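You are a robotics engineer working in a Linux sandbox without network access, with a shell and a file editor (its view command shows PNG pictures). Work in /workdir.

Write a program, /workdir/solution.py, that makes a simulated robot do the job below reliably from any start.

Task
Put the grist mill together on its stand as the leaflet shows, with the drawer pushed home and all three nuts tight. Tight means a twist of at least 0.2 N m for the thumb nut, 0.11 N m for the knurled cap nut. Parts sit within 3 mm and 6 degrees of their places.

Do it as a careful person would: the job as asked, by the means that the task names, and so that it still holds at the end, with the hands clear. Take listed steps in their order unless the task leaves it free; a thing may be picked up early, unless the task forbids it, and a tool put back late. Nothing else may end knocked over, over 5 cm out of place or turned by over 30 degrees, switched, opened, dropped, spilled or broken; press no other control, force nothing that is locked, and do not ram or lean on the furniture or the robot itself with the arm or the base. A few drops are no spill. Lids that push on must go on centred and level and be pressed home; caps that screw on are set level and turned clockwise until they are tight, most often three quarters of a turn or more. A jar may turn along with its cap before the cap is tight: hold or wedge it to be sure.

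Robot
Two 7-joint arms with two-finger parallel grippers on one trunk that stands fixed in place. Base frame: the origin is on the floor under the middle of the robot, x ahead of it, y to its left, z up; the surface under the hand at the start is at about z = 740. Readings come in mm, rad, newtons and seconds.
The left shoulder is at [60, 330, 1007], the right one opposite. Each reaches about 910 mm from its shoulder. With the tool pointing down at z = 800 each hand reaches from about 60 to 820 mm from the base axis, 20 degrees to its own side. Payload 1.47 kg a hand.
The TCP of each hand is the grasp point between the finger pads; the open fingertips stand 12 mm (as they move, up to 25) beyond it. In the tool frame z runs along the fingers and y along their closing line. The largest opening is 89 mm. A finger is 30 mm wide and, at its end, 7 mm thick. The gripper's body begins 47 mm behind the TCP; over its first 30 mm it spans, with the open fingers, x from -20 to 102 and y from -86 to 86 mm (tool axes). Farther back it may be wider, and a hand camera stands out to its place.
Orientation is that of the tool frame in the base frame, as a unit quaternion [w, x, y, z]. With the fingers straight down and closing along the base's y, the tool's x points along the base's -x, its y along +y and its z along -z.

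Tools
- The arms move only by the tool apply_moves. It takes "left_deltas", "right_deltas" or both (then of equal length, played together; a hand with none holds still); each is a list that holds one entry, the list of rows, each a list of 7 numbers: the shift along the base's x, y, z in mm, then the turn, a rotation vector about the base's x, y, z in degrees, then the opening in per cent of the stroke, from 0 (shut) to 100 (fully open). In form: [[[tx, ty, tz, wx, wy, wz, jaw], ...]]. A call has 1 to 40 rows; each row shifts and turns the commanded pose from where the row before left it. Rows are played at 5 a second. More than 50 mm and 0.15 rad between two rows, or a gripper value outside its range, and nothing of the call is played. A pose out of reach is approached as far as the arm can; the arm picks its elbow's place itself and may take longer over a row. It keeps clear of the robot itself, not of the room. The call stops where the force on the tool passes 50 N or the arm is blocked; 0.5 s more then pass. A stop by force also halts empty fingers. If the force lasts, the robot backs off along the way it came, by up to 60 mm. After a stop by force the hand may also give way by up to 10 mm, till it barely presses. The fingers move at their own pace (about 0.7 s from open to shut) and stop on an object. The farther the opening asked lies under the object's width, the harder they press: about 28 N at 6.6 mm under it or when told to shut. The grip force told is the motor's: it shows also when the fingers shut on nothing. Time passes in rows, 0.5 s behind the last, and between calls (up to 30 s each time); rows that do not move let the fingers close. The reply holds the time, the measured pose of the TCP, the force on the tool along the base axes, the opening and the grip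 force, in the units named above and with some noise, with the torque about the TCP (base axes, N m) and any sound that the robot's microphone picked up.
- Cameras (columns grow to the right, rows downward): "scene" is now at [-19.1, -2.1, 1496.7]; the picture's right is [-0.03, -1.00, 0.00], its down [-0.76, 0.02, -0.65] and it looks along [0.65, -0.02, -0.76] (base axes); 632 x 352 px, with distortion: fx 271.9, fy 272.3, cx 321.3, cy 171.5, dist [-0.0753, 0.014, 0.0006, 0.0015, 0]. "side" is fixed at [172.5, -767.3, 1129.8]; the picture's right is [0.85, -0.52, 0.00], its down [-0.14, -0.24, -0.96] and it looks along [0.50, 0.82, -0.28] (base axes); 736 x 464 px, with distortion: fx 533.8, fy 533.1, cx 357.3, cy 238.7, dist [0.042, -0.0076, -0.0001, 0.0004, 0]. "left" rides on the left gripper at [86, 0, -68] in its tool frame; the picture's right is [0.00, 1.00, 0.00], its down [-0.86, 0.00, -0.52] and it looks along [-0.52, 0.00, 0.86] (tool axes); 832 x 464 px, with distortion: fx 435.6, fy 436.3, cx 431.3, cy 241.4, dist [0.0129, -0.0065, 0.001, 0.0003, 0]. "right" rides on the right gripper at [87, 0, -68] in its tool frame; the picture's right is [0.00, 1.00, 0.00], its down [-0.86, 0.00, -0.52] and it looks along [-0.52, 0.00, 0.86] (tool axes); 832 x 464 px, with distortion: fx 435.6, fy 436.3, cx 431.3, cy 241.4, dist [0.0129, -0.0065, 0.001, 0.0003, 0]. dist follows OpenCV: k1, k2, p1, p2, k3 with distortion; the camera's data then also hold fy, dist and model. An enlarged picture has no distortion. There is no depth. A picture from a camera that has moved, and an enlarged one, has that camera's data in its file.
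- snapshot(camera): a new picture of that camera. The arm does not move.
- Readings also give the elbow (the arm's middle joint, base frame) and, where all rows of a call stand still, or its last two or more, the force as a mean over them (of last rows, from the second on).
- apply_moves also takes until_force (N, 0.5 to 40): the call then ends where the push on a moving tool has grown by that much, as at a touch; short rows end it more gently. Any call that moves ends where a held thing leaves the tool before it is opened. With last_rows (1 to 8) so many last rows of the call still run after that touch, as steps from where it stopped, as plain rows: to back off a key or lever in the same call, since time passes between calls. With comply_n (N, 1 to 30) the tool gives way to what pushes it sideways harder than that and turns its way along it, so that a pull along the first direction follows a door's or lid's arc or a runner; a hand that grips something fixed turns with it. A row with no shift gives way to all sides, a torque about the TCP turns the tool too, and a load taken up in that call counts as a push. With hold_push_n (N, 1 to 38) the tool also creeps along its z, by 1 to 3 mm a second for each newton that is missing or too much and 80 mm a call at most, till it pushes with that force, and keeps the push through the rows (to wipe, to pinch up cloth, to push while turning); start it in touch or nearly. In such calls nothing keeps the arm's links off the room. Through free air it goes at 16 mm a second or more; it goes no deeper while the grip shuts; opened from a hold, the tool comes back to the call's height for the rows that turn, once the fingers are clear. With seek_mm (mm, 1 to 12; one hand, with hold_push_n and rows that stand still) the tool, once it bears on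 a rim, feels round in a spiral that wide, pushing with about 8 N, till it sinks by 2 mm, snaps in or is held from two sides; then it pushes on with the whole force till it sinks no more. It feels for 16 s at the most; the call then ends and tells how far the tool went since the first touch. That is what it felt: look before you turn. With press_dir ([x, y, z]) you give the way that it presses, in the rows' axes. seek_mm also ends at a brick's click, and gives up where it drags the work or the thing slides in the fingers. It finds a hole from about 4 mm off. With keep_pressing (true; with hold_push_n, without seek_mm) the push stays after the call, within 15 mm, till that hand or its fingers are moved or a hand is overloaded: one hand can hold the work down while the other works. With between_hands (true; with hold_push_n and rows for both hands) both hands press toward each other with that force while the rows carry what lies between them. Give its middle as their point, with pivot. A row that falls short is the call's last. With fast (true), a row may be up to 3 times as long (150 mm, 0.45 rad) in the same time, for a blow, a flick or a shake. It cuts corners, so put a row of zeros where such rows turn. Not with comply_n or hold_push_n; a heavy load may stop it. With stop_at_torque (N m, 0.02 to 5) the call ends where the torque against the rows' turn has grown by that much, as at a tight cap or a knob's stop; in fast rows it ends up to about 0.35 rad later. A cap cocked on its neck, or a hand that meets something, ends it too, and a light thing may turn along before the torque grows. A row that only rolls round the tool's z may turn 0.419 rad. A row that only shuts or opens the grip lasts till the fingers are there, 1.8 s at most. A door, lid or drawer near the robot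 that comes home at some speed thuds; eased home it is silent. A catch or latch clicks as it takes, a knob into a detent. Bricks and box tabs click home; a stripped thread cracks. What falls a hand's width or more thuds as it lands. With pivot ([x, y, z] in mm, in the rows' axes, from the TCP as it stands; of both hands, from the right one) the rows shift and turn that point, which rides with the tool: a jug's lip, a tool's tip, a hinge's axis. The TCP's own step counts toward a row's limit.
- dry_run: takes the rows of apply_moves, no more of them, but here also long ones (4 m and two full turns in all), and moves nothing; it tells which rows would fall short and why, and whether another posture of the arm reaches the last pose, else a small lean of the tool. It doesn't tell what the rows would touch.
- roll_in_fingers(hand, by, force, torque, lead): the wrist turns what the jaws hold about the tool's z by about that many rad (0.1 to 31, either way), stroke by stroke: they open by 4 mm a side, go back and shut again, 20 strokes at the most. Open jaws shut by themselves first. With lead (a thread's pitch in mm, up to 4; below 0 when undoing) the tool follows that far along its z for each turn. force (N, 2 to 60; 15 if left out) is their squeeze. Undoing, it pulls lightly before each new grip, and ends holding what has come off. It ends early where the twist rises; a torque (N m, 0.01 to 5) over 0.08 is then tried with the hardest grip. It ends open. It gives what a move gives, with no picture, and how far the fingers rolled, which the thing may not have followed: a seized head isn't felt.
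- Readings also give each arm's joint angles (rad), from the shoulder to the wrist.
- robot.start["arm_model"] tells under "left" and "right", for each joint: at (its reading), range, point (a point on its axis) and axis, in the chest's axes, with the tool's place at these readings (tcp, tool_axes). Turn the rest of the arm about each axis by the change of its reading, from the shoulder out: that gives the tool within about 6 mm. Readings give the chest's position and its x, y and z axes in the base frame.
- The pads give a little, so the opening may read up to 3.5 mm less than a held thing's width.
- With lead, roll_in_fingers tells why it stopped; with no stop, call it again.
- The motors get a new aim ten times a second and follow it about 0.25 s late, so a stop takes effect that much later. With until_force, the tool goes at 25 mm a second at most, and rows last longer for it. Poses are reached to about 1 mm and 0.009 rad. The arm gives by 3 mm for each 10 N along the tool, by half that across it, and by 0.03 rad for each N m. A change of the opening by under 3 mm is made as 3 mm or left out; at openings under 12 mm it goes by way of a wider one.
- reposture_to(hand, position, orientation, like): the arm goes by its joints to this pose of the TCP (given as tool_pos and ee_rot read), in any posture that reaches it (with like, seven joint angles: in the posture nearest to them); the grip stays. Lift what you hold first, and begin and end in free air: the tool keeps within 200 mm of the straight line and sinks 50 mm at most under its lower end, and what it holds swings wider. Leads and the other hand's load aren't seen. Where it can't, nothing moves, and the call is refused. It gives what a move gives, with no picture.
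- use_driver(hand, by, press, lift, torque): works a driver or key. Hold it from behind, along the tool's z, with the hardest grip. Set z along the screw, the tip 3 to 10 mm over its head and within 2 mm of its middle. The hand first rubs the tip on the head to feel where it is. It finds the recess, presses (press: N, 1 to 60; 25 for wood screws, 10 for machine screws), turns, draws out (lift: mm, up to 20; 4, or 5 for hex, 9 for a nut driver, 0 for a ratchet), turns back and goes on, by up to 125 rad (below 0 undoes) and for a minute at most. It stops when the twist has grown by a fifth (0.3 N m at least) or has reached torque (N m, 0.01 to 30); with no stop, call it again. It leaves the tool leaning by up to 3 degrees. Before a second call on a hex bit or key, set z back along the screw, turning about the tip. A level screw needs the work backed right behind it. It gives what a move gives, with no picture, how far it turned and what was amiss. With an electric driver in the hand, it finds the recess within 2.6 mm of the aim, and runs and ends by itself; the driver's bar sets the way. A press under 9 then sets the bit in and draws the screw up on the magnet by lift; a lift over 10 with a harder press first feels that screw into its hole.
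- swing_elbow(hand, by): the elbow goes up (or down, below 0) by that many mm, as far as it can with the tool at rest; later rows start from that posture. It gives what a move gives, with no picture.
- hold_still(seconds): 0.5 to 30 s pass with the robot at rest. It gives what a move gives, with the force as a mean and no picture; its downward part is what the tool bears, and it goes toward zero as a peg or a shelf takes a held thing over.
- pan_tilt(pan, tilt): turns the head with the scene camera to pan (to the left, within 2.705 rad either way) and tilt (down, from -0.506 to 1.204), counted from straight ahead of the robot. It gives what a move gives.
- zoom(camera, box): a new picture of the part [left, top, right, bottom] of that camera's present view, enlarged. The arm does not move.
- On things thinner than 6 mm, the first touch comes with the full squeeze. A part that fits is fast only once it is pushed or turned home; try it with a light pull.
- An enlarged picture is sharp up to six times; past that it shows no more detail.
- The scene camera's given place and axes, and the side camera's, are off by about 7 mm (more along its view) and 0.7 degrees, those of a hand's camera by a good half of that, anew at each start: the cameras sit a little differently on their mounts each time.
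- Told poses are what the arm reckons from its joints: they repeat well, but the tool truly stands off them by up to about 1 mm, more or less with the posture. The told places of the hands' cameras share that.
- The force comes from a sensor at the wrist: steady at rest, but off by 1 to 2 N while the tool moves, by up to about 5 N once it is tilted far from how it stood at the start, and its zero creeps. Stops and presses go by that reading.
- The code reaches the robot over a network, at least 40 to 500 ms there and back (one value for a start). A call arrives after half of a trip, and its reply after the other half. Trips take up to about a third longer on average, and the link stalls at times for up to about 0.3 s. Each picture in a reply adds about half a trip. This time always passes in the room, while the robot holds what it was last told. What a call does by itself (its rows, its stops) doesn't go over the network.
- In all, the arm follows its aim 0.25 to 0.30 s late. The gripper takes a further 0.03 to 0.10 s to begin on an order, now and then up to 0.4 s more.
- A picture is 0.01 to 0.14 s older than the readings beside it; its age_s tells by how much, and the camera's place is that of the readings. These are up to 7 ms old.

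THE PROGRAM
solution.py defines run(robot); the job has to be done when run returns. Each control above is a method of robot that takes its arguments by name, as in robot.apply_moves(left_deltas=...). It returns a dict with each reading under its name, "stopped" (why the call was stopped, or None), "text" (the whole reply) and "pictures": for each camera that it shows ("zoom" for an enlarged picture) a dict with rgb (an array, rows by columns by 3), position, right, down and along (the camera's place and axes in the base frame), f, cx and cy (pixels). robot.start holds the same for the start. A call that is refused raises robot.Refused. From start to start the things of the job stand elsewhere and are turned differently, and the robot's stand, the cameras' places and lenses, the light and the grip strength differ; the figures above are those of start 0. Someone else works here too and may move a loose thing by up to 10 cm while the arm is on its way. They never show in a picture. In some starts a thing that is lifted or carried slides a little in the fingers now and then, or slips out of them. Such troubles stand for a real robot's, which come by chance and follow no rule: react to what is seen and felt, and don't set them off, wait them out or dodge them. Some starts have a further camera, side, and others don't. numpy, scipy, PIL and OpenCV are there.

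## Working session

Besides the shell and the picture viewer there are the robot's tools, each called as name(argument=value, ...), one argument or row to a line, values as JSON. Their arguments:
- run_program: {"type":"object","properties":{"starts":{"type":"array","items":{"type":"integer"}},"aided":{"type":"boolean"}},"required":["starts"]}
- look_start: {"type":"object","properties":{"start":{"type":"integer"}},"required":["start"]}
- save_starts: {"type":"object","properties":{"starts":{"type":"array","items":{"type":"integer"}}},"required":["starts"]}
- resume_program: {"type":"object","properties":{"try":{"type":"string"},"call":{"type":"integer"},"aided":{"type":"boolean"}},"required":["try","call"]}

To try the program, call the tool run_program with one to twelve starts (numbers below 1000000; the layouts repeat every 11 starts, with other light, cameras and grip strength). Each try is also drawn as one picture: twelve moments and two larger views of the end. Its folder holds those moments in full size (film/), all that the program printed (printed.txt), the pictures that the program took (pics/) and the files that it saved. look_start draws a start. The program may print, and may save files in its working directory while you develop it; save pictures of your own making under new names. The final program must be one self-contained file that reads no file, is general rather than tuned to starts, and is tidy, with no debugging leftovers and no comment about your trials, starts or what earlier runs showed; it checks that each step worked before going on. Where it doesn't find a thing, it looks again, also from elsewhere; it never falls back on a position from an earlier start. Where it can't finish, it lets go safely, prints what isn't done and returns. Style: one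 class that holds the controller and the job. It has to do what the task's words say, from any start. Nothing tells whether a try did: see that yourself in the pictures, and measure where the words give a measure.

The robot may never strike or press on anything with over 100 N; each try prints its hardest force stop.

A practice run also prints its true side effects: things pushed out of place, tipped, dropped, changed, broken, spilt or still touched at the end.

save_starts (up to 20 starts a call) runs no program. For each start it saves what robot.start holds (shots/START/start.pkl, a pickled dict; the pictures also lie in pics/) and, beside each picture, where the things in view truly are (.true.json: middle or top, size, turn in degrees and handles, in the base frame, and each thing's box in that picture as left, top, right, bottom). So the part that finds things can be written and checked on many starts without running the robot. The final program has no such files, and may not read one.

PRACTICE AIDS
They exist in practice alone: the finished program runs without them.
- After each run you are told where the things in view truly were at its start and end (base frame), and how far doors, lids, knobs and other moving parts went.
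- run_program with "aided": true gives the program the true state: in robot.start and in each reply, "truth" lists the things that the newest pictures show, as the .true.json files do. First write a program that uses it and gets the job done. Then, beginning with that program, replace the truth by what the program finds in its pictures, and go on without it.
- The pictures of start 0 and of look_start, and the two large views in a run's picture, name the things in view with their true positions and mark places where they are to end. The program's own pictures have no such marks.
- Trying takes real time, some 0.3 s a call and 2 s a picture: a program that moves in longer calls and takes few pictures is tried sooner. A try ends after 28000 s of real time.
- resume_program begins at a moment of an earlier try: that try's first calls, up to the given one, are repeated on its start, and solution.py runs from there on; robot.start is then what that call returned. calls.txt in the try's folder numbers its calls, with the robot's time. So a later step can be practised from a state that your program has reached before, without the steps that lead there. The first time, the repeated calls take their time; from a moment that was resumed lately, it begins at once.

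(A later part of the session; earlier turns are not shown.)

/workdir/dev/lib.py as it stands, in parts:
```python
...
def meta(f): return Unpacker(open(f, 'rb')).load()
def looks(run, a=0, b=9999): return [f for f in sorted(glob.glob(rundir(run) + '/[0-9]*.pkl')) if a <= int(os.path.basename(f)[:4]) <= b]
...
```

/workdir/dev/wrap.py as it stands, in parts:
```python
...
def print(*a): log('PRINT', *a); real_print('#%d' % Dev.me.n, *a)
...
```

run_program(
  starts=[76,77,78,79,80,81,82,83,84,86],
  aided=true,
)

```text
start 76: the program ran to its end; ended at 1940 s after 803 calls; force stops 0; side effects: none; picture: runs/029_start76/film.png
truly, at the start (base frame, mm): grits drawer middle [483.0, 345.0, 760.0], turned -147.0 degrees; sieve ring middle [673.0, 123.0, 745.0], turned 123.0 degrees; brass bush middle [866.0, -233.0, 748.0], turned 180.0 degrees; brass bush middle [542.0, -206.0, 748.0], turned -164.0 degrees; mill spindle middle [706.0, -374.0, 816.0], turned -83.0 degrees; cone burr middle [541.0, 59.0, 751.0], turned -110.0 degrees; feed worm middle [364.0, -153.0, 752.0], turned -102.0 degrees; burr housing middle [810.0, -104.0, 758.0], turned -164.0 degrees; ring burr middle [416.0, 134.0, 751.0], turned -49.0 degrees; enamel hopper middle [678.0, 245.0, 763.0], turned 96.0 degrees; spacer sleeve middle [692.0, -265.0, 790.0], turned -83.0 degrees; spacer sleeve middle [699.0, -314.0, 790.0], turned -83.0 degrees; bridge bar middle [644.0, -332.0, 760.0], turned -83.0 degrees; mill crank middle [714.0, -198.0, 759.0], turned -6.0 degrees; thumb nut middle [457.0, -121.0, 746.0], turned -93.0 degrees; thumb nut middle [472.0, -348.0, 746.0], turned -69.0 degrees
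truly, at the end (base frame, mm): grits drawer middle [615.0, -80.0, 766.0], turned -90.0 degrees; sieve ring middle [628.0, -80.0, 803.0], turned 141.0 degrees; brass bush middle [629.0, -80.0, 898.0], turned 75.0 degrees; brass bush middle [628.0, -80.0, 806.0], turned -171.0 degrees; mill spindle middle [629.0, -80.0, 867.0], turned 75.0 degrees; cone burr middle [628.0, -80.0, 829.0], turned -163.0 degrees; feed worm middle [628.0, -79.0, 852.0], turned -167.0 degrees; burr housing middle [628.0, -80.0, 816.0], turned 90.0 degrees; ring burr middle [628.0, -81.0, 832.0], turned -90.0 degrees; enamel hopper middle [628.0, -80.0, 857.0], turned -18.0 degrees; spacer sleeve middle [628.0, -14.0, 848.0], turned 84.0 degrees; spacer sleeve middle [628.0, -146.0, 848.0], turned 57.0 degrees; bridge bar middle [628.0, -81.0, 894.0], turned 90.0 degrees; mill crank middle [659.0, -97.0, 934.0], turned -30.0 degrees; thumb nut middle [628.0, -14.0, 904.0], turned -53.0 degrees; thumb nut middle [628.0, -146.0, 904.0], turned -62.0 degrees
#369 fit the hopper: the part slipped out of the fingers
#530 fit the left thumb nut: the part slipped out of the fingers
#802 The mill is put together.
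calls 802 cpu 139

start 77: the program ran to its end; ended at 1681 s after 773 calls; force stops 0; side effects: none; picture: runs/029_start77/film.png
truly, at the start (base frame, mm): grits drawer middle [565.0, 263.0, 760.0], turned -160.0 degrees; sieve ring middle [719.0, 436.0, 745.0], turned 85.0 degrees; brass bush middle [494.0, -316.0, 748.0], turned -40.0 degrees; brass bush middle [771.0, -146.0, 748.0], turned 152.0 degrees; mill spindle middle [731.0, -345.0, 816.0], turned -84.0 degrees; cone burr middle [553.0, -319.0, 751.0], turned 148.0 degrees; feed worm middle [481.0, -74.0, 752.0], turned 128.0 degrees; burr housing middle [681.0, 130.0, 758.0], turned 6.0 degrees; ring burr middle [455.0, 190.0, 751.0], turned 8.0 degrees; enamel hopper middle [693.0, 264.0, 763.0], turned 86.0 degrees; spacer sleeve middle [720.0, -236.0, 790.0], turned -84.0 degrees; spacer sleeve middle [725.0, -286.0, 790.0], turned -84.0 degrees; bridge bar middle [670.0, -301.0, 760.0], turned -84.0 degrees; mill crank middle [469.0, 82.0, 759.0], turned 79.0 degrees; thumb nut middle [537.0, -88.0, 746.0], turned -12.0 degrees; thumb nut middle [879.0, -284.0, 746.0], turned 175.0 degrees
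truly, at the end (base frame, mm): grits drawer middle [615.0, -30.0, 766.0], turned -90.0 degrees; sieve ring middle [628.0, -30.0, 803.0], turned 175.0 degrees; brass bush middle [628.0, -30.0, 806.0], turned -137.0 degrees; brass bush middle [629.0, -30.0, 898.0], turned 101.0 degrees; mill spindle middle [629.0, -30.0, 867.0], turned 81.0 degrees; cone burr middle [629.0, -30.0, 829.0], turned 20.0 degrees; feed worm middle [629.0, -30.0, 852.0], turned -99.0 degrees; burr housing middle [628.0, -30.0, 816.0], turned 90.0 degrees; ring burr middle [628.0, -30.0, 832.0], turned -90.0 degrees; enamel hopper middle [629.0, -30.0, 857.0], turned 34.0 degrees; spacer sleeve middle [629.0, 36.0, 848.0], turned 151.0 degrees; spacer sleeve middle [628.0, -96.0, 848.0], turned 92.0 degrees; bridge bar middle [628.0, -30.0, 894.0], turned 90.0 degrees; mill crank middle [660.0, -48.0, 934.0], turned -31.0 degrees; thumb nut middle [628.0, 36.0, 904.0], turned 50.0 degrees; thumb nut middle [628.0, -96.0, 904.0], turned 74.0 degrees
#193 fit the drawer: the part slipped out of the fingers
#770 The mill is put together.
calls 770 cpu 160

start 78: the program ran to its end; ended at 1551 s after 680 calls; force stops 0; side effects: none; picture: runs/029_start78/film.png
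truly, at the start (base frame, mm): grits drawer middle [578.0, 399.0, 760.0], turned 11.0 degrees; sieve ring middle [506.0, -73.0, 745.0], turned -124.0 degrees; brass bush middle [902.0, -203.0, 748.0], turned 162.0 degrees; brass bush middle [801.0, -286.0, 748.0], turned 149.0 degrees; mill spindle middle [676.0, -393.0, 816.0], turned -101.0 degrees; cone burr middle [518.0, -249.0, 751.0], turned 173.0 degrees; feed worm middle [453.0, -265.0, 752.0], turned -10.0 degrees; burr housing middle [658.0, 115.0, 758.0], turned 20.0 degrees; ring burr middle [542.0, 239.0, 751.0], turned 0.0 degrees; enamel hopper middle [718.0, 413.0, 763.0], turned 7.0 degrees; spacer sleeve middle [697.0, -286.0, 790.0], turned -101.0 degrees; spacer sleeve middle [688.0, -335.0, 790.0], turned -101.0 degrees; bridge bar middle [631.0, -334.0, 760.0], turned -101.0 degrees; mill crank middle [359.0, 235.0, 759.0], turned 49.0 degrees; thumb nut middle [505.0, 73.0, 746.0], turned -86.0 degrees; knurled cap nut middle [702.0, -202.0, 747.0], turned 155.0 degrees
truly, at the end (base frame, mm): grits drawer middle [615.0, -29.0, 766.0], turned -90.0 degrees; sieve ring middle [628.0, -31.0, 803.0], turned -67.0 degrees; brass bush middle [629.0, -30.0, 898.0], turned 82.0 degrees; brass bush middle [628.0, -30.0, 806.0], turned -104.0 degrees; mill spindle middle [629.0, -30.0, 867.0], turned 135.0 degrees; cone burr middle [629.0, -30.0, 829.0], turned 138.0 degrees; feed worm middle [629.0, -30.0, 852.0], turned -102.0 degrees; burr housing middle [628.0, -30.0, 816.0], turned 90.0 degrees; ring burr middle [628.0, -30.0, 832.0], turned -90.0 degrees; enamel hopper middle [627.0, -30.0, 857.0], turned -117.0 degrees; spacer sleeve middle [628.0, 36.0, 848.0], turned 154.0 degrees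; spacer sleeve middle [628.0, -96.0, 848.0], turned 97.0 degrees; bridge bar middle [628.0, -30.0, 894.0], turned 90.0 degrees; mill crank middle [660.0, -48.0, 934.0], turned -30.0 degrees; thumb nut middle [628.0, 36.0, 904.0], turned -51.0 degrees; thumb nut middle [628.0, -96.0, 904.0], turned -157.0 degrees
#677 The mill is put together.
calls 677 cpu 66

start 79: the program ran to its end; ended at 1825 s after 860 calls; force stops 0; side effects: none; picture: runs/029_start79/film.png
truly, at the start (base frame, mm): grits drawer middle [348.0, 314.0, 760.0], turned 117.0 degrees; sieve ring middle [686.0, 128.0, 745.0], turned 48.0 degrees; brass bush middle [689.0, -482.0, 748.0], turned 92.0 degrees; brass bush middle [839.0, -355.0, 748.0], turned -52.0 degrees; mill spindle middle [745.0, -333.0, 816.0], turned -92.0 degrees; cone burr middle [719.0, -118.0, 751.0], turned 91.0 degrees; feed worm middle [884.0, -402.0, 752.0], turned -14.0 degrees; burr housing middle [391.0, 71.0, 758.0], turned -79.0 degrees; ring burr middle [525.0, 176.0, 751.0], turned -40.0 degrees; enamel hopper middle [621.0, 379.0, 763.0], turned -137.0 degrees; spacer sleeve middle [749.0, -223.0, 790.0], turned -92.0 degrees; spacer sleeve middle [747.0, -273.0, 790.0], turned -92.0 degrees; bridge bar middle [691.0, -282.0, 760.0], turned -92.0 degrees; mill crank middle [773.0, -32.0, 759.0], turned -42.0 degrees; thumb nut middle [615.0, -433.0, 746.0], turned 110.0 degrees; thumb nut middle [558.0, -276.0, 746.0], turned 113.0 degrees
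truly, at the end (base frame, mm): grits drawer middle [615.0, -30.0, 766.0], turned -90.0 degrees; sieve ring middle [628.0, -30.0, 803.0], turned 81.0 degrees; brass bush middle [628.0, -30.0, 806.0], turned 57.0 degrees; brass bush middle [628.0, -30.0, 898.0], turned -100.0 degrees; mill spindle middle [629.0, -29.0, 867.0], turned -97.0 degrees; cone burr middle [628.0, -29.0, 829.0], turned -96.0 degrees; feed worm middle [629.0, -29.0, 852.0], turned 21.0 degrees; burr housing middle [628.0, -29.0, 816.0], turned -90.0 degrees; ring burr middle [628.0, -30.0, 832.0], turned -90.0 degrees; enamel hopper middle [629.0, -29.0, 857.0], turned 137.0 degrees; spacer sleeve middle [628.0, 36.0, 848.0], turned -38.0 degrees; spacer sleeve middle [628.0, -96.0, 848.0], turned 96.0 degrees; bridge bar middle [628.0, -29.0, 894.0], turned 90.0 degrees; mill crank middle [760.0, 15.0, 752.0], turned -36.0 degrees; thumb nut middle [628.0, -96.0, 904.0], turned 120.0 degrees; thumb nut middle [628.0, 36.0, 904.0], turned 49.0 degrees
#119 fit the drawer: the part slipped out of the fingers
#602 fit the crank: there is no way to carry the part
#640 fit the crank: there is no way to carry the part
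#676 fit the crank: there is no way to carry the part
#712 fit the crank: there is no way to carry the part
#748 fit the crank: there is no way to carry the part
#784 fit the crank: there is no way to carry the part
#820 fit the crank: there is no way to carry the part
#856 fit the crank: there is no way to carry the part
#856 fit the crank: giving up
#859 Not done: fit the crank, fit the cap nut, turn the crank to its place.
calls 859 cpu 172

start 80: the program ran to its end; ended at 1870 s after 693 calls; force stops 0; side effects: none; picture: runs/029_start80/film.png
truly, at the start (base frame, mm): grits drawer middle [626.0, 314.0, 760.0], turned -95.0 degrees; sieve ring middle [560.0, 141.0, 745.0], turned 53.0 degrees; brass bush middle [536.0, -266.0, 748.0], turned -173.0 degrees; mill spindle middle [735.0, -293.0, 816.0], turned -88.0 degrees; cone burr middle [522.0, -3.0, 751.0], turned 131.0 degrees; feed worm middle [577.0, -131.0, 752.0], turned -110.0 degrees; burr housing middle [769.0, 240.0, 758.0], turned -99.0 degrees; ring burr middle [531.0, 496.0, 751.0], turned -35.0 degrees; enamel hopper middle [728.0, 447.0, 763.0], turned -87.0 degrees; spacer sleeve middle [731.0, -183.0, 790.0], turned -88.0 degrees; spacer sleeve middle [733.0, -233.0, 790.0], turned -88.0 degrees; bridge bar middle [677.0, -245.0, 760.0], turned -88.0 degrees; mill crank middle [396.0, 185.0, 759.0], turned 109.0 degrees; thumb nut middle [598.0, -190.0, 746.0], turned -144.0 degrees; thumb nut middle [519.0, -205.0, 746.0], turned -19.0 degrees; knurled cap nut middle [830.0, -347.0, 747.0], turned -111.0 degrees
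truly, at the end (base frame, mm): grits drawer middle [665.0, 20.0, 766.0], turned -90.0 degrees; sieve ring middle [678.0, 20.0, 803.0], turned 87.0 degrees; brass bush middle [679.0, 20.0, 898.0], turned -15.0 degrees; mill spindle middle [679.0, 20.0, 867.0], turned 143.0 degrees; cone burr middle [678.0, 20.0, 829.0], turned -37.0 degrees; feed worm middle [679.0, 20.0, 852.0], turned 21.0 degrees; burr housing middle [678.0, 20.0, 816.0], turned -90.0 degrees; ring burr middle [678.0, 20.0, 832.0], turned -90.0 degrees; enamel hopper middle [678.0, 20.0, 857.0], turned -127.0 degrees; spacer sleeve middle [678.0, 86.0, 848.0], turned -130.0 degrees; spacer sleeve middle [678.0, -46.0, 848.0], turned 151.0 degrees; bridge bar middle [678.0, 20.0, 894.0], turned -90.0 degrees; mill crank middle [710.0, 3.0, 934.0], turned -29.0 degrees; thumb nut middle [678.0, -46.0, 904.0], turned -154.0 degrees; thumb nut middle [678.0, 86.0, 904.0], turned 4.0 degrees; knurled cap nut middle [679.0, 20.0, 933.0], turned 144.0 degrees
#692 The mill is put together.
calls 692 cpu 71

start 81: the program ran to its end; ended at 2250 s after 980 calls; force stops 0; side effects: none; picture: runs/029_start81/film.png
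truly, at the start (base frame, mm): grits drawer middle [430.0, 404.0, 760.0], turned -121.0 degrees; sieve ring middle [338.0, 71.0, 745.0], turned -124.0 degrees; brass bush middle [817.0, -184.0, 748.0], turned -113.0 degrees; brass bush middle [440.0, -200.0, 748.0], turned -94.0 degrees; mill spindle middle [708.0, -325.0, 816.0], turned -67.0 degrees; cone burr middle [762.0, -505.0, 751.0], turned 111.0 degrees; feed worm middle [723.0, -145.0, 752.0], turned 4.0 degrees; burr housing middle [599.0, 130.0, 758.0], turned -171.0 degrees; ring burr middle [502.0, -98.0, 751.0], turned 154.0 degrees; enamel hopper middle [698.0, 253.0, 763.0], turned -169.0 degrees; spacer sleeve middle [664.0, -224.0, 790.0], turned -67.0 degrees; spacer sleeve middle [684.0, -270.0, 790.0], turned -67.0 degrees; bridge bar middle [636.0, -301.0, 760.0], turned -67.0 degrees; mill crank middle [578.0, 294.0, 759.0], turned -119.0 degrees; thumb nut middle [749.0, -70.0, 746.0], turned -100.0 degrees; thumb nut middle [874.0, -455.0, 746.0], turned 116.0 degrees
truly, at the end (base frame, mm): grits drawer middle [615.0, -79.0, 766.0], turned -90.0 degrees; sieve ring middle [628.0, -80.0, 803.0], turned 112.0 degrees; brass bush middle [629.0, -80.0, 898.0], turned 103.0 degrees; brass bush middle [628.0, -80.0, 806.0], turned -79.0 degrees; mill spindle middle [629.0, -80.0, 867.0], turned 75.0 degrees; cone burr middle [628.0, -80.0, 829.0], turned -46.0 degrees; feed worm middle [628.0, -80.0, 852.0], turned 136.0 degrees; burr housing middle [628.0, -81.0, 816.0], turned -90.0 degrees; ring burr middle [628.0, -80.0, 832.0], turned -90.0 degrees; enamel hopper middle [628.0, -81.0, 857.0], turned 85.0 degrees; spacer sleeve middle [628.0, -14.0, 848.0], turned 35.0 degrees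; spacer sleeve middle [628.0, -146.0, 848.0], turned 64.0 degrees; bridge bar middle [628.0, -80.0, 894.0], turned 90.0 degrees; mill crank middle [660.0, -98.0, 934.0], turned -30.0 degrees; thumb nut middle [628.0, -146.0, 904.0], turned 62.0 degrees; thumb nut middle [628.0, -14.0, 904.0], turned 46.0 degrees
#170 fit the drawer: the part slipped out of the fingers
#278 fit the sieve ring: the part slipped out of the fingers
#509 fit the ring burr: the part slipped out of the fingers
#844 fit the cap nut: the part slipped out of the fingers
#980 The mill is put together.
calls 980 cpu 345

start 82: the program ran to its end; ended at 2483 s after 1027 calls; force stops 0; side effects: none; picture: runs/029_start82/film.png
truly, at the start (base frame, mm): grits drawer middle [572.0, 392.0, 760.0], turned -105.0 degrees; sieve ring middle [538.0, 5.0, 745.0], turned 71.0 degrees; brass bush middle [562.0, -194.0, 748.0], turned 157.0 degrees; brass bush middle [371.0, -124.0, 748.0], turned 71.0 degrees; mill spindle middle [787.0, -314.0, 816.0], turned -72.0 degrees; cone burr middle [542.0, -132.0, 751.0], turned 129.0 degrees; feed worm middle [630.0, -169.0, 752.0], turned 111.0 degrees; burr housing middle [697.0, 242.0, 758.0], turned 163.0 degrees; ring burr middle [550.0, 126.0, 751.0], turned 26.0 degrees; enamel hopper middle [748.0, 446.0, 763.0], turned -146.0 degrees; spacer sleeve middle [754.0, -210.0, 790.0], turned -72.0 degrees; spacer sleeve middle [769.0, -257.0, 790.0], turned -72.0 degrees; bridge bar middle [719.0, -284.0, 760.0], turned -72.0 degrees; mill crank middle [845.0, 25.0, 759.0], turned 15.0 degrees; thumb nut middle [679.0, -125.0, 746.0], turned -86.0 degrees; thumb nut middle [502.0, -249.0, 746.0], turned -48.0 degrees
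truly, at the end (base frame, mm): grits drawer middle [666.0, 21.0, 766.0], turned -90.0 degrees; sieve ring middle [678.0, 20.0, 803.0], turned 129.0 degrees; brass bush middle [678.0, 20.0, 898.0], turned -163.0 degrees; brass bush middle [677.0, 25.0, 811.0], turned 105.0 degrees; mill spindle middle [678.0, 21.0, 874.0], turned 80.0 degrees; cone burr middle [677.0, 23.0, 836.0], turned -40.0 degrees; feed worm middle [678.0, 22.0, 859.0], turned -164.0 degrees; burr housing middle [678.0, 20.0, 816.0], turned -90.0 degrees; ring burr middle [677.0, 21.0, 832.0], turned 90.0 degrees; enamel hopper middle [677.0, 21.0, 857.0], turned 125.0 degrees; spacer sleeve middle [678.0, 86.0, 848.0], turned 37.0 degrees; spacer sleeve middle [678.0, -45.0, 848.0], turned 45.0 degrees; bridge bar middle [677.0, 20.0, 894.0], turned -90.0 degrees; mill crank middle [711.0, 0.0, 939.0], turned -28.0 degrees; thumb nut middle [678.0, -46.0, 904.0], turned 151.0 degrees; thumb nut middle [678.0, 86.0, 904.0], turned -98.0 degrees
#733 turn the crank to its place: the crank doesn't come to its place
#832 turn the crank to its place: the crank doesn't come to its place
#931 turn the crank to its place: the crank doesn't come to its place
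#1025 The mill is put together.
calls 1025 cpu 104

start 83: the program ran to its end; ended at 1723 s after 662 calls; force stops 0; side effects: none; picture: runs/029_start83/film.png
truly, at the start (base frame, mm): grits drawer middle [478.0, 342.0, 760.0], turned 3.0 degrees; sieve ring middle [777.0, -10.0, 745.0], turned -156.0 degrees; brass bush middle [393.0, -80.0, 748.0], turned -105.0 degrees; brass bush middle [515.0, -399.0, 748.0], turned -29.0 degrees; mill spindle middle [762.0, -326.0, 816.0], turned -103.0 degrees; cone burr middle [540.0, -169.0, 751.0], turned 125.0 degrees; feed worm middle [635.0, -385.0, 752.0], turned 90.0 degrees; burr housing middle [734.0, 176.0, 758.0], turned -88.0 degrees; ring burr middle [567.0, 229.0, 751.0], turned 75.0 degrees; enamel hopper middle [706.0, 423.0, 763.0], turned -29.0 degrees; spacer sleeve middle [786.0, -219.0, 790.0], turned -103.0 degrees; spacer sleeve middle [775.0, -267.0, 790.0], turned -103.0 degrees; bridge bar middle [718.0, -265.0, 760.0], turned -103.0 degrees; mill crank middle [556.0, 122.0, 759.0], turned 114.0 degrees; thumb nut middle [465.0, -252.0, 746.0], turned -10.0 degrees; thumb nut middle [465.0, 26.0, 746.0], turned 33.0 degrees
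truly, at the end (base frame, mm): grits drawer middle [615.0, -31.0, 766.0], turned -90.0 degrees; sieve ring middle [628.0, -31.0, 803.0], turned 118.0 degrees; brass bush middle [628.0, -30.0, 806.0], turned -68.0 degrees; brass bush middle [629.0, -30.0, 898.0], turned -16.0 degrees; mill spindle middle [629.0, -30.0, 867.0], turned 74.0 degrees; cone burr middle [629.0, -30.0, 829.0], turned -165.0 degrees; feed worm middle [629.0, -30.0, 852.0], turned 14.0 degrees; burr housing middle [628.0, -30.0, 816.0], turned -90.0 degrees; ring burr middle [627.0, -30.0, 832.0], turned 90.0 degrees; enamel hopper middle [626.0, -30.0, 857.0], turned -116.0 degrees; spacer sleeve middle [628.0, -96.0, 848.0], turned 160.0 degrees; spacer sleeve middle [628.0, 36.0, 848.0], turned -165.0 degrees; bridge bar middle [628.0, -30.0, 894.0], turned 90.0 degrees; mill crank middle [660.0, -49.0, 934.0], turned -32.0 degrees; thumb nut middle [628.0, 36.0, 904.0], turned -3.0 degrees; thumb nut middle [628.0, -96.0, 904.0], turned 70.0 degrees
#661 The mill is put together.
calls 661 cpu 61

start 84: the program ran to its end; ended at 1944 s after 754 calls; force stops 0; side effects: none; picture: runs/029_start84/film.png
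truly, at the start (base frame, mm): grits drawer middle [483.0, 362.0, 760.0], turned -161.0 degrees; sieve ring middle [511.0, 75.0, 745.0], turned 37.0 degrees; brass bush middle [669.0, 102.0, 748.0], turned -83.0 degrees; brass bush middle [449.0, 6.0, 748.0], turned -18.0 degrees; mill spindle middle [705.0, -284.0, 816.0], turned -84.0 degrees; cone burr middle [727.0, 80.0, 751.0], turned -157.0 degrees; feed worm middle [887.0, -106.0, 752.0], turned -104.0 degrees; burr housing middle [688.0, 238.0, 758.0], turned 169.0 degrees; ring burr middle [510.0, 176.0, 751.0], turned -137.0 degrees; enamel hopper middle [705.0, 411.0, 763.0], turned -2.0 degrees; spacer sleeve middle [695.0, -174.0, 790.0], turned -84.0 degrees; spacer sleeve middle [700.0, -224.0, 790.0], turned -84.0 degrees; bridge bar middle [645.0, -239.0, 760.0], turned -84.0 degrees; mill crank middle [460.0, -70.0, 759.0], turned 147.0 degrees; thumb nut middle [749.0, 1.0, 746.0], turned 0.0 degrees; thumb nut middle [808.0, -68.0, 746.0], turned 93.0 degrees
truly, at the end (base frame, mm): grits drawer middle [615.0, -30.0, 766.0], turned -90.0 degrees; sieve ring middle [628.0, -31.0, 803.0], turned 93.0 degrees; brass bush middle [628.0, -30.0, 898.0], turned 15.0 degrees; mill spindle middle [629.0, -30.0, 867.0], turned 74.0 degrees; cone burr middle [629.0, -30.0, 829.0], turned -165.0 degrees; feed worm middle [629.0, -30.0, 852.0], turned -46.0 degrees; burr housing middle [627.0, -31.0, 816.0], turned -90.0 degrees; ring burr middle [627.0, -30.0, 832.0], turned -90.0 degrees; enamel hopper middle [627.0, -30.0, 857.0], turned -89.0 degrees; spacer sleeve middle [628.0, 36.0, 848.0], turned 177.0 degrees; spacer sleeve middle [628.0, -96.0, 848.0], turned 97.0 degrees; bridge bar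 middle [628.0, -31.0, 894.0], turned 90.0 degrees; mill crank middle [659.0, -48.0, 934.0], turned -31.0 degrees; thumb nut middle [628.0, -96.0, 904.0], turned -44.0 degrees; thumb nut middle [628.0, 36.0, 904.0], turned 82.0 degrees; knurled cap nut middle [629.0, -30.0, 933.0], turned -112.0 degrees
#753 The mill is put together.
calls 753 cpu 90

start 86: the program ran to its end; ended at 1737 s after 672 calls; force stops 0; side effects: none; picture: runs/029_start86/film.png
truly, at the start (base frame, mm): grits drawer middle [466.0, 471.0, 760.0], turned -94.0 degrees; sieve ring middle [474.0, 217.0, 745.0], turned 17.0 degrees; brass bush middle [602.0, -193.0, 748.0], turned 87.0 degrees; brass bush middle [804.0, -8.0, 748.0], turned -138.0 degrees; mill spindle middle [746.0, -225.0, 816.0], turned -90.0 degrees; cone burr middle [483.0, -333.0, 751.0], turned -92.0 degrees; feed worm middle [493.0, 99.0, 752.0], turned 84.0 degrees; burr housing middle [722.0, 320.0, 758.0], turned -77.0 degrees; ring burr middle [405.0, 335.0, 751.0], turned -3.0 degrees; enamel hopper middle [703.0, 483.0, 763.0], turned -104.0 degrees; spacer sleeve middle [746.0, -115.0, 790.0], turned -90.0 degrees; spacer sleeve middle [746.0, -165.0, 790.0], turned -90.0 degrees; bridge bar middle [690.0, -175.0, 760.0], turned -90.0 degrees; mill crank middle [759.0, 82.0, 759.0], turned 131.0 degrees; thumb nut middle [626.0, -49.0, 746.0], turned -69.0 degrees; thumb nut middle [529.0, -79.0, 746.0], turned -68.0 degrees
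truly, at the end (base frame, mm): grits drawer middle [616.0, 71.0, 766.0], turned -90.0 degrees; sieve ring middle [628.0, 70.0, 803.0], turned 61.0 degrees; brass bush middle [628.0, 70.0, 806.0], turned 73.0 degrees; brass bush middle [628.0, 70.0, 898.0], turned 139.0 degrees; mill spindle middle [629.0, 70.0, 867.0], turned 136.0 degrees; cone burr middle [629.0, 70.0, 829.0], turned 78.0 degrees; feed worm middle [629.0, 70.0, 852.0], turned -162.0 degrees; burr housing middle [628.0, 70.0, 816.0], turned -90.0 degrees; ring burr middle [628.0, 70.0, 832.0], turned -90.0 degrees; enamel hopper middle [629.0, 70.0, 857.0], turned 171.0 degrees; spacer sleeve middle [628.0, 136.0, 848.0], turned 21.0 degrees; spacer sleeve middle [628.0, 3.0, 848.0], turned -61.0 degrees; bridge bar middle [628.0, 70.0, 894.0], turned -90.0 degrees; mill crank middle [660.0, 53.0, 934.0], turned -29.0 degrees; thumb nut middle [628.0, 4.0, 904.0], turned -168.0 degrees; thumb nut middle [628.0, 136.0, 904.0], turned -42.0 degrees
#671 The mill is put together.
calls 671 cpu 68
```

```bash
cd /workdir; awk '/==== fit the lower bush/,/==== fit the feed worm/' runs/029_start82/log.txt | awk '/== fetched bush/{f=1} f' | grep -v "look" | cut -c1-175 | head -78
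```

```text
== fetched bush left lean 0 cost 0.4 width 21.9
#190 t394 repos l  -> [585.9  66.9 899. ] w22.0 F[0.4, -0.2, -0.3] j7 -1.62 [0.46 0.45 0.   1.63 0.   1.05]
#191 t396 repos l  -> [678.   20.6 858.2] w22.0 F[0.1, -0.2, -0.4] j7 -1.62 [ 0.46  0.92  0.01  0.98 -0.01  1.24]
    TRUTH held brass bush [-0.47 -0.2   0.29] yaw 121.0 tilt 0
    fit bush 0.79 d [0.  0.1 0. ] r[ 0.2 -0.   0. ]
    fit bush 0.80 d [0.1 0.3 0.1] r[ 1.2 -0.6  0. ]
    fit bush 0.80 d [ 0.5  0.8 -0.4] r[ 1.6 -0.9  0. ]
    fit stand 0.77 d [-0.1 -0.2  0. ] r[ 0.  0. -0.]
#194 t399 apply l[-0.   0.  -7.3 -0.   0.2 -0.1]  -> [678.9  20.3 851.7] w22.0 F[0.2, -0.2, 0.0] j7 -1.62 
#195 t401 apply l[  0.    0.  -21.8   0.    0.    0. ] until_f=7 -> [678.8  20.2 832.4] w22.0 F[-2.3, 1.1, 4.2] j7 -1.62 
#196 t402 apply l[0.  0.  2.9 0.  0.  0. ]  -> [678.8  20.1 832.4] w22.0 F[0.1, -0.3, 0.5] j7 -1.62 
#197 t404 apply l[0. 0. 0. 0. 0. 0.]  -> [679.   20.2 833.5] w24.8 F[0.4, -0.2, 2.4] j7 -1.62 
#198 t405 apply l[0. 0. 5. 0. 0. 0.] until_f=8 -> [678.2  20.6 836.4] w24.8 F[0.0, -0.1, -0.1] j7 -1.62 
#199 t407 apply l[0. 0. 0. 0. 0. 0.]  -> [678.3  20.7 837.3] w28.8 F[0.2, -0.3, 0.0] j7 -1.62 
#200 t408 apply l[0. 0. 8. 0. 0. 0.] until_f=8 -> [678.1  19.6 845.5] w28.8 F[0.3, -0.3, -0.1] j7 -1.62 
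#201 t410 apply l[0. 0. 0. 0. 0. 0.]  -> [678.4  19.9 845.4] w36.0 F[0.2, -0.2, -0.1] j7 -1.62 
#202 t412 apply l[ 0.  0. 17.  0.  0.  0.] until_f=8 -> [678.4  20.2 862.6] w36.0 F[0.2, -0.4, -0.1] j7 -1.62 
    fit bush 0.77 d [-0.1  0.1  0. ] r[ 0. -0. -0.]
==== fit the spindle (call 204)
#205 t416 repos l  -> [ 585.8   66.8 1012.3] w36.0 F[0.6, -0.1, -0.1] j7 -1.62 [ 0.43  0.4   0.04  1.39 -0.01  1.36]
#206 t419 repos l  -> [ 299.8  360.2 1099.7] w36.0 F[0.0, -0.7, 0.7] j7 -0.18 [-0.18 -1.13  0.    2.56  0.06  1.36]
#207 t421 apply r[0. 0. 0. 0. 0. 0.]  -> [ 299.9 -360.2 1099.9] w25.6 F[-0.3, 0.3, -0.7] j7 -0.17 
#208 t424 repos r  -> [ 559.7 -359.9 1140.4] w25.6 F[-0.1, 0.1, -0.5] j7 -0.23 [-0.1  -0.12  0.02  1.75  0.04  1.25]
#209 t427 repos r  -> [ 786.4 -313.3  906.4] w25.6 F[-0.3, 0.3, -0.5] j7 -0.28 [-0.02  0.88  0.06  0.96  0.01  1.13]
    fit spindle 0.74 d [ 0.6  1.1 -0. ] r[ 0.   0.  -8.2]
#212 t432 apply r[ -0.7  -1.8 -10.   -0.    0.    3.8]  -> [ 786.3 -314.4  895.6] w25.6 F[-0.2, 0.1, -0.4] j7 -0.35 
#213 t434 apply r[  0.   0. -50.   0.   0.   0.] until_f=6 -> [ 786.3 -314.5  845.8] w25.6 F[-0.3, 0.2, -0.2] j7 -0.36 
#214 t436 apply r[0. 0. 0. 0. 0. 0.]  -> [ 786.1 -314.5  845.6] w12.0 F[-0.2, 0.2, -0.2] j7 -0.36 
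    fit spindle 0.62 d [-0.3 -0.1 -0. ] r[0.  0.  0.9]
#217 t442 apply r[ 0.  0. 60.  0.  0.  0.] until_f=12 -> [ 786.1 -314.6  905.4] w12.0 F[-0.4, 0.3, -1.7] j7 -0.35 
== fetched spindle right lean -10 cost 0.8 width 12.0
#218 t444 repos r  -> [ 786.  -314.3  954.7] w12.0 F[-0.2, 0.1, -2.3] j7 -0.35 [-0.03  0.9   0.07  0.79  0.    1.29]
#219 t446 repos r  -> [676.1  20.1 951.5] w12.0 F[-0.6, 0.1, -1.7] j7 -0.59 [0.47 0.79 0.02 0.98 0.08 1.22]
    TRUTH held mill spindle [-0.03  1.3   0.  ] yaw -32.0 tilt 0
    fit spindle 0.69 d [ 0.3  1.  -0.1] r[ 0.5 -0.1 -0.1]
    fit spindle 0.73 d [ 0.4  1.2 -0.5] r[ 0.8 -0.3 -0.1]
    fit spindle 0.71 d [ 0.4  1.1 -1.2] r[ 1.  -0.4 -0.2]
    fit stand 0.62 d [-0.1  0.2 -0. ] r[ 0. -0. -0.]
#222 t450 apply r[ 0.3  1.5 -6.9 -0.4  0.1 -0.7]  -> [677.2  19.9 943.6] w12.0 F[-0.4, 0.0, -1.5] j7 -0.57 
#223 t453 apply r[  0.    0.  -49.9   0.    0.    0. ] until_f=7 -> [677.8  20.1 895.9] w12.0 F[-1.2, -0.5, 2.3] j7 -0.58 
#224 t454 apply r[0.  0.  1.1 0.  0.  0. ]  -> [677.8  20.1 895.9] w12.0 F[-0.7, -0.2, 2.0] j7 -0.58 
#225 t456 apply r[0. 0. 0. 0. 0. 0.]  -> [677.6  20.3 895. ] w15.2 F[-0.2, 0.2, -0.3] j7 -0.58 
#226 t457 apply r[0. 0. 5. 0. 0. 0.] until_f=8 -> [677.9  20.3 900.2] w15.2 F[-0.3, 0.2, -0.6] j7 -0.58 
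#227 t459 apply r[0. 0. 0. 0. 0. 0.]  -> [677.8  20.3 900.1] w19.2 F[-0.3, 0.3, -0.5] j7 -0.58 
#228 t460 apply r[0. 0. 8. 0. 0. 0.] until_f=8 -> [677.5  20.  908.1] w19.2 F[-0.4, 0.2, -0.4] j7 -0.58 
#229 t462 apply r[0. 0. 0. 0. 0. 0.]  -> [677.5  20.1 907.9] w26.0 F[-0.3, 0.2, -0.4] j7 -0.58 
#230 t464 apply r[ 0.  0. 32.  0.  0.  0.] until_f=8 -> [677.7  20.4 940.6] w26.0 F[-0.2, 0.2, -0.4] j7 -0.57 
    fit spindle 0.77 d [ 0.1  0.  -0. ] r[-0.  0.  2.]
==== fit the cone burr (call 232)
#233 t471 repos r  -> [ 402.7 -176.2 1158.4] w26.0 F[-0.5, 0.1, -0.4] j7 -0.29 [ 0.39 -0.55 -0.    2.08  0.06  1.32]
#234 t473 repos r  -> [ 300.1 -360.  1099.9] w26.0 F[-0.4, 0.0, -0.6] j7 -0.18 [-0.17 -1.12 -0.01  2.55  0.06  1.37]
#235 t474 apply l[0. 0. 0. 0. 0. 0.]  -> [ 299.9  359.8 1099.9] w52.0 F[0.2, -0.8, 0.6] j7 -0.18 
#236 t477 repos l  -> [541.   84.2 932.5] w52.0 F[-0.3, -1.5, 0.7] j7 -1.03 [-0.15  0.04  0.6   2.27  0.43  0.42]
#237 t479 repos l  -> [ 538.2 -121.7  827.6] w52.0 F[-0.7, -2.9, 1.5] j7 -1.81 [-0.23  1.18  1.28  2.    0.78 -0.51]
    fit cone 0.70 d [ 0.2  0.3 -0. ] r[-0.  -0.   0.9]
#240 t483 apply l[0. 0. 0. 0. 0. 0.]  -> [ 538.1 -121.6  827.2] w52.0 F[-0.5, -3.0, 1.2] j7 -1.81 
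#241 t485 repos l  -> [ 537.4 -122.   876.1] w52.0 F[-0.4, -3.0, 1.2] j7 -1.69 [-0.23  0.96  1.24  2.03  0.85 -0.4 ]
#242 t487 repos l  -> [ 520.5 -116.9  821.4] w52.0 F[-0.8, -2.5, 0.5] j7 -1.91 [0.01 0.74 0.86 1.94 1.15 0.03]
#243 t489 repos l  -> [ 540.2 -121.2  876.8] w52.0 F[-0.3, -2.7, 0.6] j7 -2.09 [0.2  0.55 0.52 1.87 1.4  0.41]
#244 t491 repos l  -> [ 540.5 -121.   826.7] w52.0 F[-0.7, -2.5, 0.7] j7 -2.25 [0.2  0.67 0.53 1.84 1.5  0.38]
    fit cone 0.69 d [ 0.2  0.2 -0. ] r[-0.   0.   0.1]
#247 t494 apply l[  0.2   0.2 -10.    0.    0.    0.1]  -> [ 540.5 -120.8  816.7] w52.0 F[-0.4, -2.7, 0.7] j7 -2.29 
#248 t497 apply l[  0.   0. -50.   0.   0.   0.] until_f=6 -> [ 540.4 -120.6  766.7] w52.0 F[-0.5, -2.7, 0.7] j7 -2.44 
#249 t499 apply l[0. 0. 0. 0. 0. 0.]  -> [ 540.3 -120.5  766.5] w38.0 F[-0.4, -2.7, 0.7] j7 -2.44 
    fit cone 0.68 d [ 0.   0.2 -0. ] r[ 0.  -0.  -0.2]
#252 t504 apply l[ 0.  0. 60.  0.  0.  0.] until_f=12 -> [ 540.5 -120.6  826.3] w38.0 F[-0.5, -2.9, -0.5] j7 -2.25 
== fetched cone left lean -55 cost 5.0 width 37.6
REFUSED reposture_to it found no way there; nothing moved
#253 t509 repos l  -> [560.2 -22.4 890.3] w38.0 F[0.0, -1.6, -0.5] j7 -0.28 [0.58 0.32 0.03 2.03 0.03 0.37]
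#254 t512 repos l  -> [ 576.5   67.1 1016.9] w38.0 F[0.2, -2.4, 0.2] j7 1.71 [ 0.83 -0.03 -0.33  2.21 -1.47  0.36]
#255 t514 repos l  -> [667.8  21.5 976.5] w38.0 F[0.0, -2.5, 0.3] j7 1.70 [ 0.84  0.37 -0.41  1.85 -1.36  0.24]
    TRUTH held cone burr [-0.    0.24 -0.25] yaw -153.0 tilt 0
    fit cone 0.68 d [ 0.1 -0.   0. ] r[-0.  -0.1  0. ]
    fit cone 0.69 d [ 0.  -0.   0.6] r[-0.  -0.4  0. ]
    fit cone 0.69 d [ 0.1 -0.   0.4] r[-0.  -0.4  0. ]
    fit stand 0.56 d [-0.  -0.4  0. ] r[ 0.  -0.  -0.2]
#258 t518 apply l[-0.4 -0.4 -7.8 -0.   0.3 -0.2]  -> [666.9  20.4 969.3] w38.0 F[0.0, -2.4, 0.3] j7 1.71 
#259 t525 apply l[   0.     0.  -127.8    0.     0.     0. ] until_f=7 -> [668.   20.3 844.9] w38.0 F[0.0, -2.3, 4.0] j7 2.40 
```

```bash
cd /workdir && export OMP_NUM_THREADS=1 OPENBLAS_NUM_THREADS=1; cat > /tmp/t24.py <<'E'
import sys; sys.path.insert(0,'/workdir/dev')
from at import *
last={}
for f in looks('029_82',200,9999):
    p=meta(f); T={}
    for t in p['truth']:
        c=np.array(t['centre'])
        if np.hypot(*(c[:2]-[678,20]))<12 and any(k in t['name'] for k in ('bush','spindle','cone','worm')):
            key=t['name']+('L' if 'bush' in t['name'] and c[2]<850 else '')
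            if key not in last or np.abs(last[key]-c).max()>1.5: T[key]=(c.tolist(),t['tilt']); last[key]=c
    if T: print(p['n'],p['tag'],T)
E
python3 /tmp/t24.py
```

```text
204 fit the lower bush {'brass bushL': ([678.0, 20.0, 806.0], 0)}
221 fit the spindle {'mill spindle': ([678.0, 20.0, 921.0], 0)}
232 fit the spindle {'mill spindle': ([678.0, 21.0, 867.0], 0)}
257 fit the cone burr {'cone burr': ([679.0, 20.0, 961.0], 0)}
268 fit the cone burr {'mill spindle': ([678.0, 19.0, 867.0], 0), 'cone burr': ([678.0, 19.0, 829.0], 0)}
287 fit the feed worm {'feed worm': ([679.0, 20.0, 962.0], 0)}
298 fit the feed worm {'feed worm': ([678.0, 19.0, 852.0], 0)}
570 fit the upper bush {'brass bush': ([678.0, 20.0, 958.0], 0)}
581 fit the upper bush {'brass bush': ([678.0, 19.0, 898.0], 0)}
662 fit the cap nut {'brass bush': ([677.0, 23.0, 906.0], 4), 'brass bushL': ([677.0, 24.0, 806.0], 0), 'mill spindle': ([677.0, 23.0, 867.0], 0), 'cone burr': ([677.0, 23.0, 830.0], 0), 'feed worm': ([677.0, 23.0, 853.0], 0)}
838 turn the crank to its place {'brass bushL': ([677.0, 24.0, 808.0], 1)}
890 turn the crank to its place {'mill spindle': ([677.0, 23.0, 869.0], 0)}
912 turn the crank to its place {'cone burr': ([677.0, 23.0, 832.0], 0), 'feed worm': ([677.0, 23.0, 855.0], 0)}
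978 turn the crank to its place {'brass bushL': ([677.0, 24.0, 810.0], 3), 'mill spindle': ([677.0, 23.0, 871.0], 0)}
989 turn the crank to its place {'cone burr': ([677.0, 23.0, 834.0], 0), 'feed worm': ([677.0, 23.0, 857.0], 0)}
1000 turn the crank to its place {'brass bush': ([678.0, 20.0, 898.0], 3), 'mill spindle': ([678.0, 21.0, 874.0], 4), 'cone burr': ([677.0, 23.0, 836.0], 3), 'feed worm': ([678.0, 22.0, 859.0], 3)}
```

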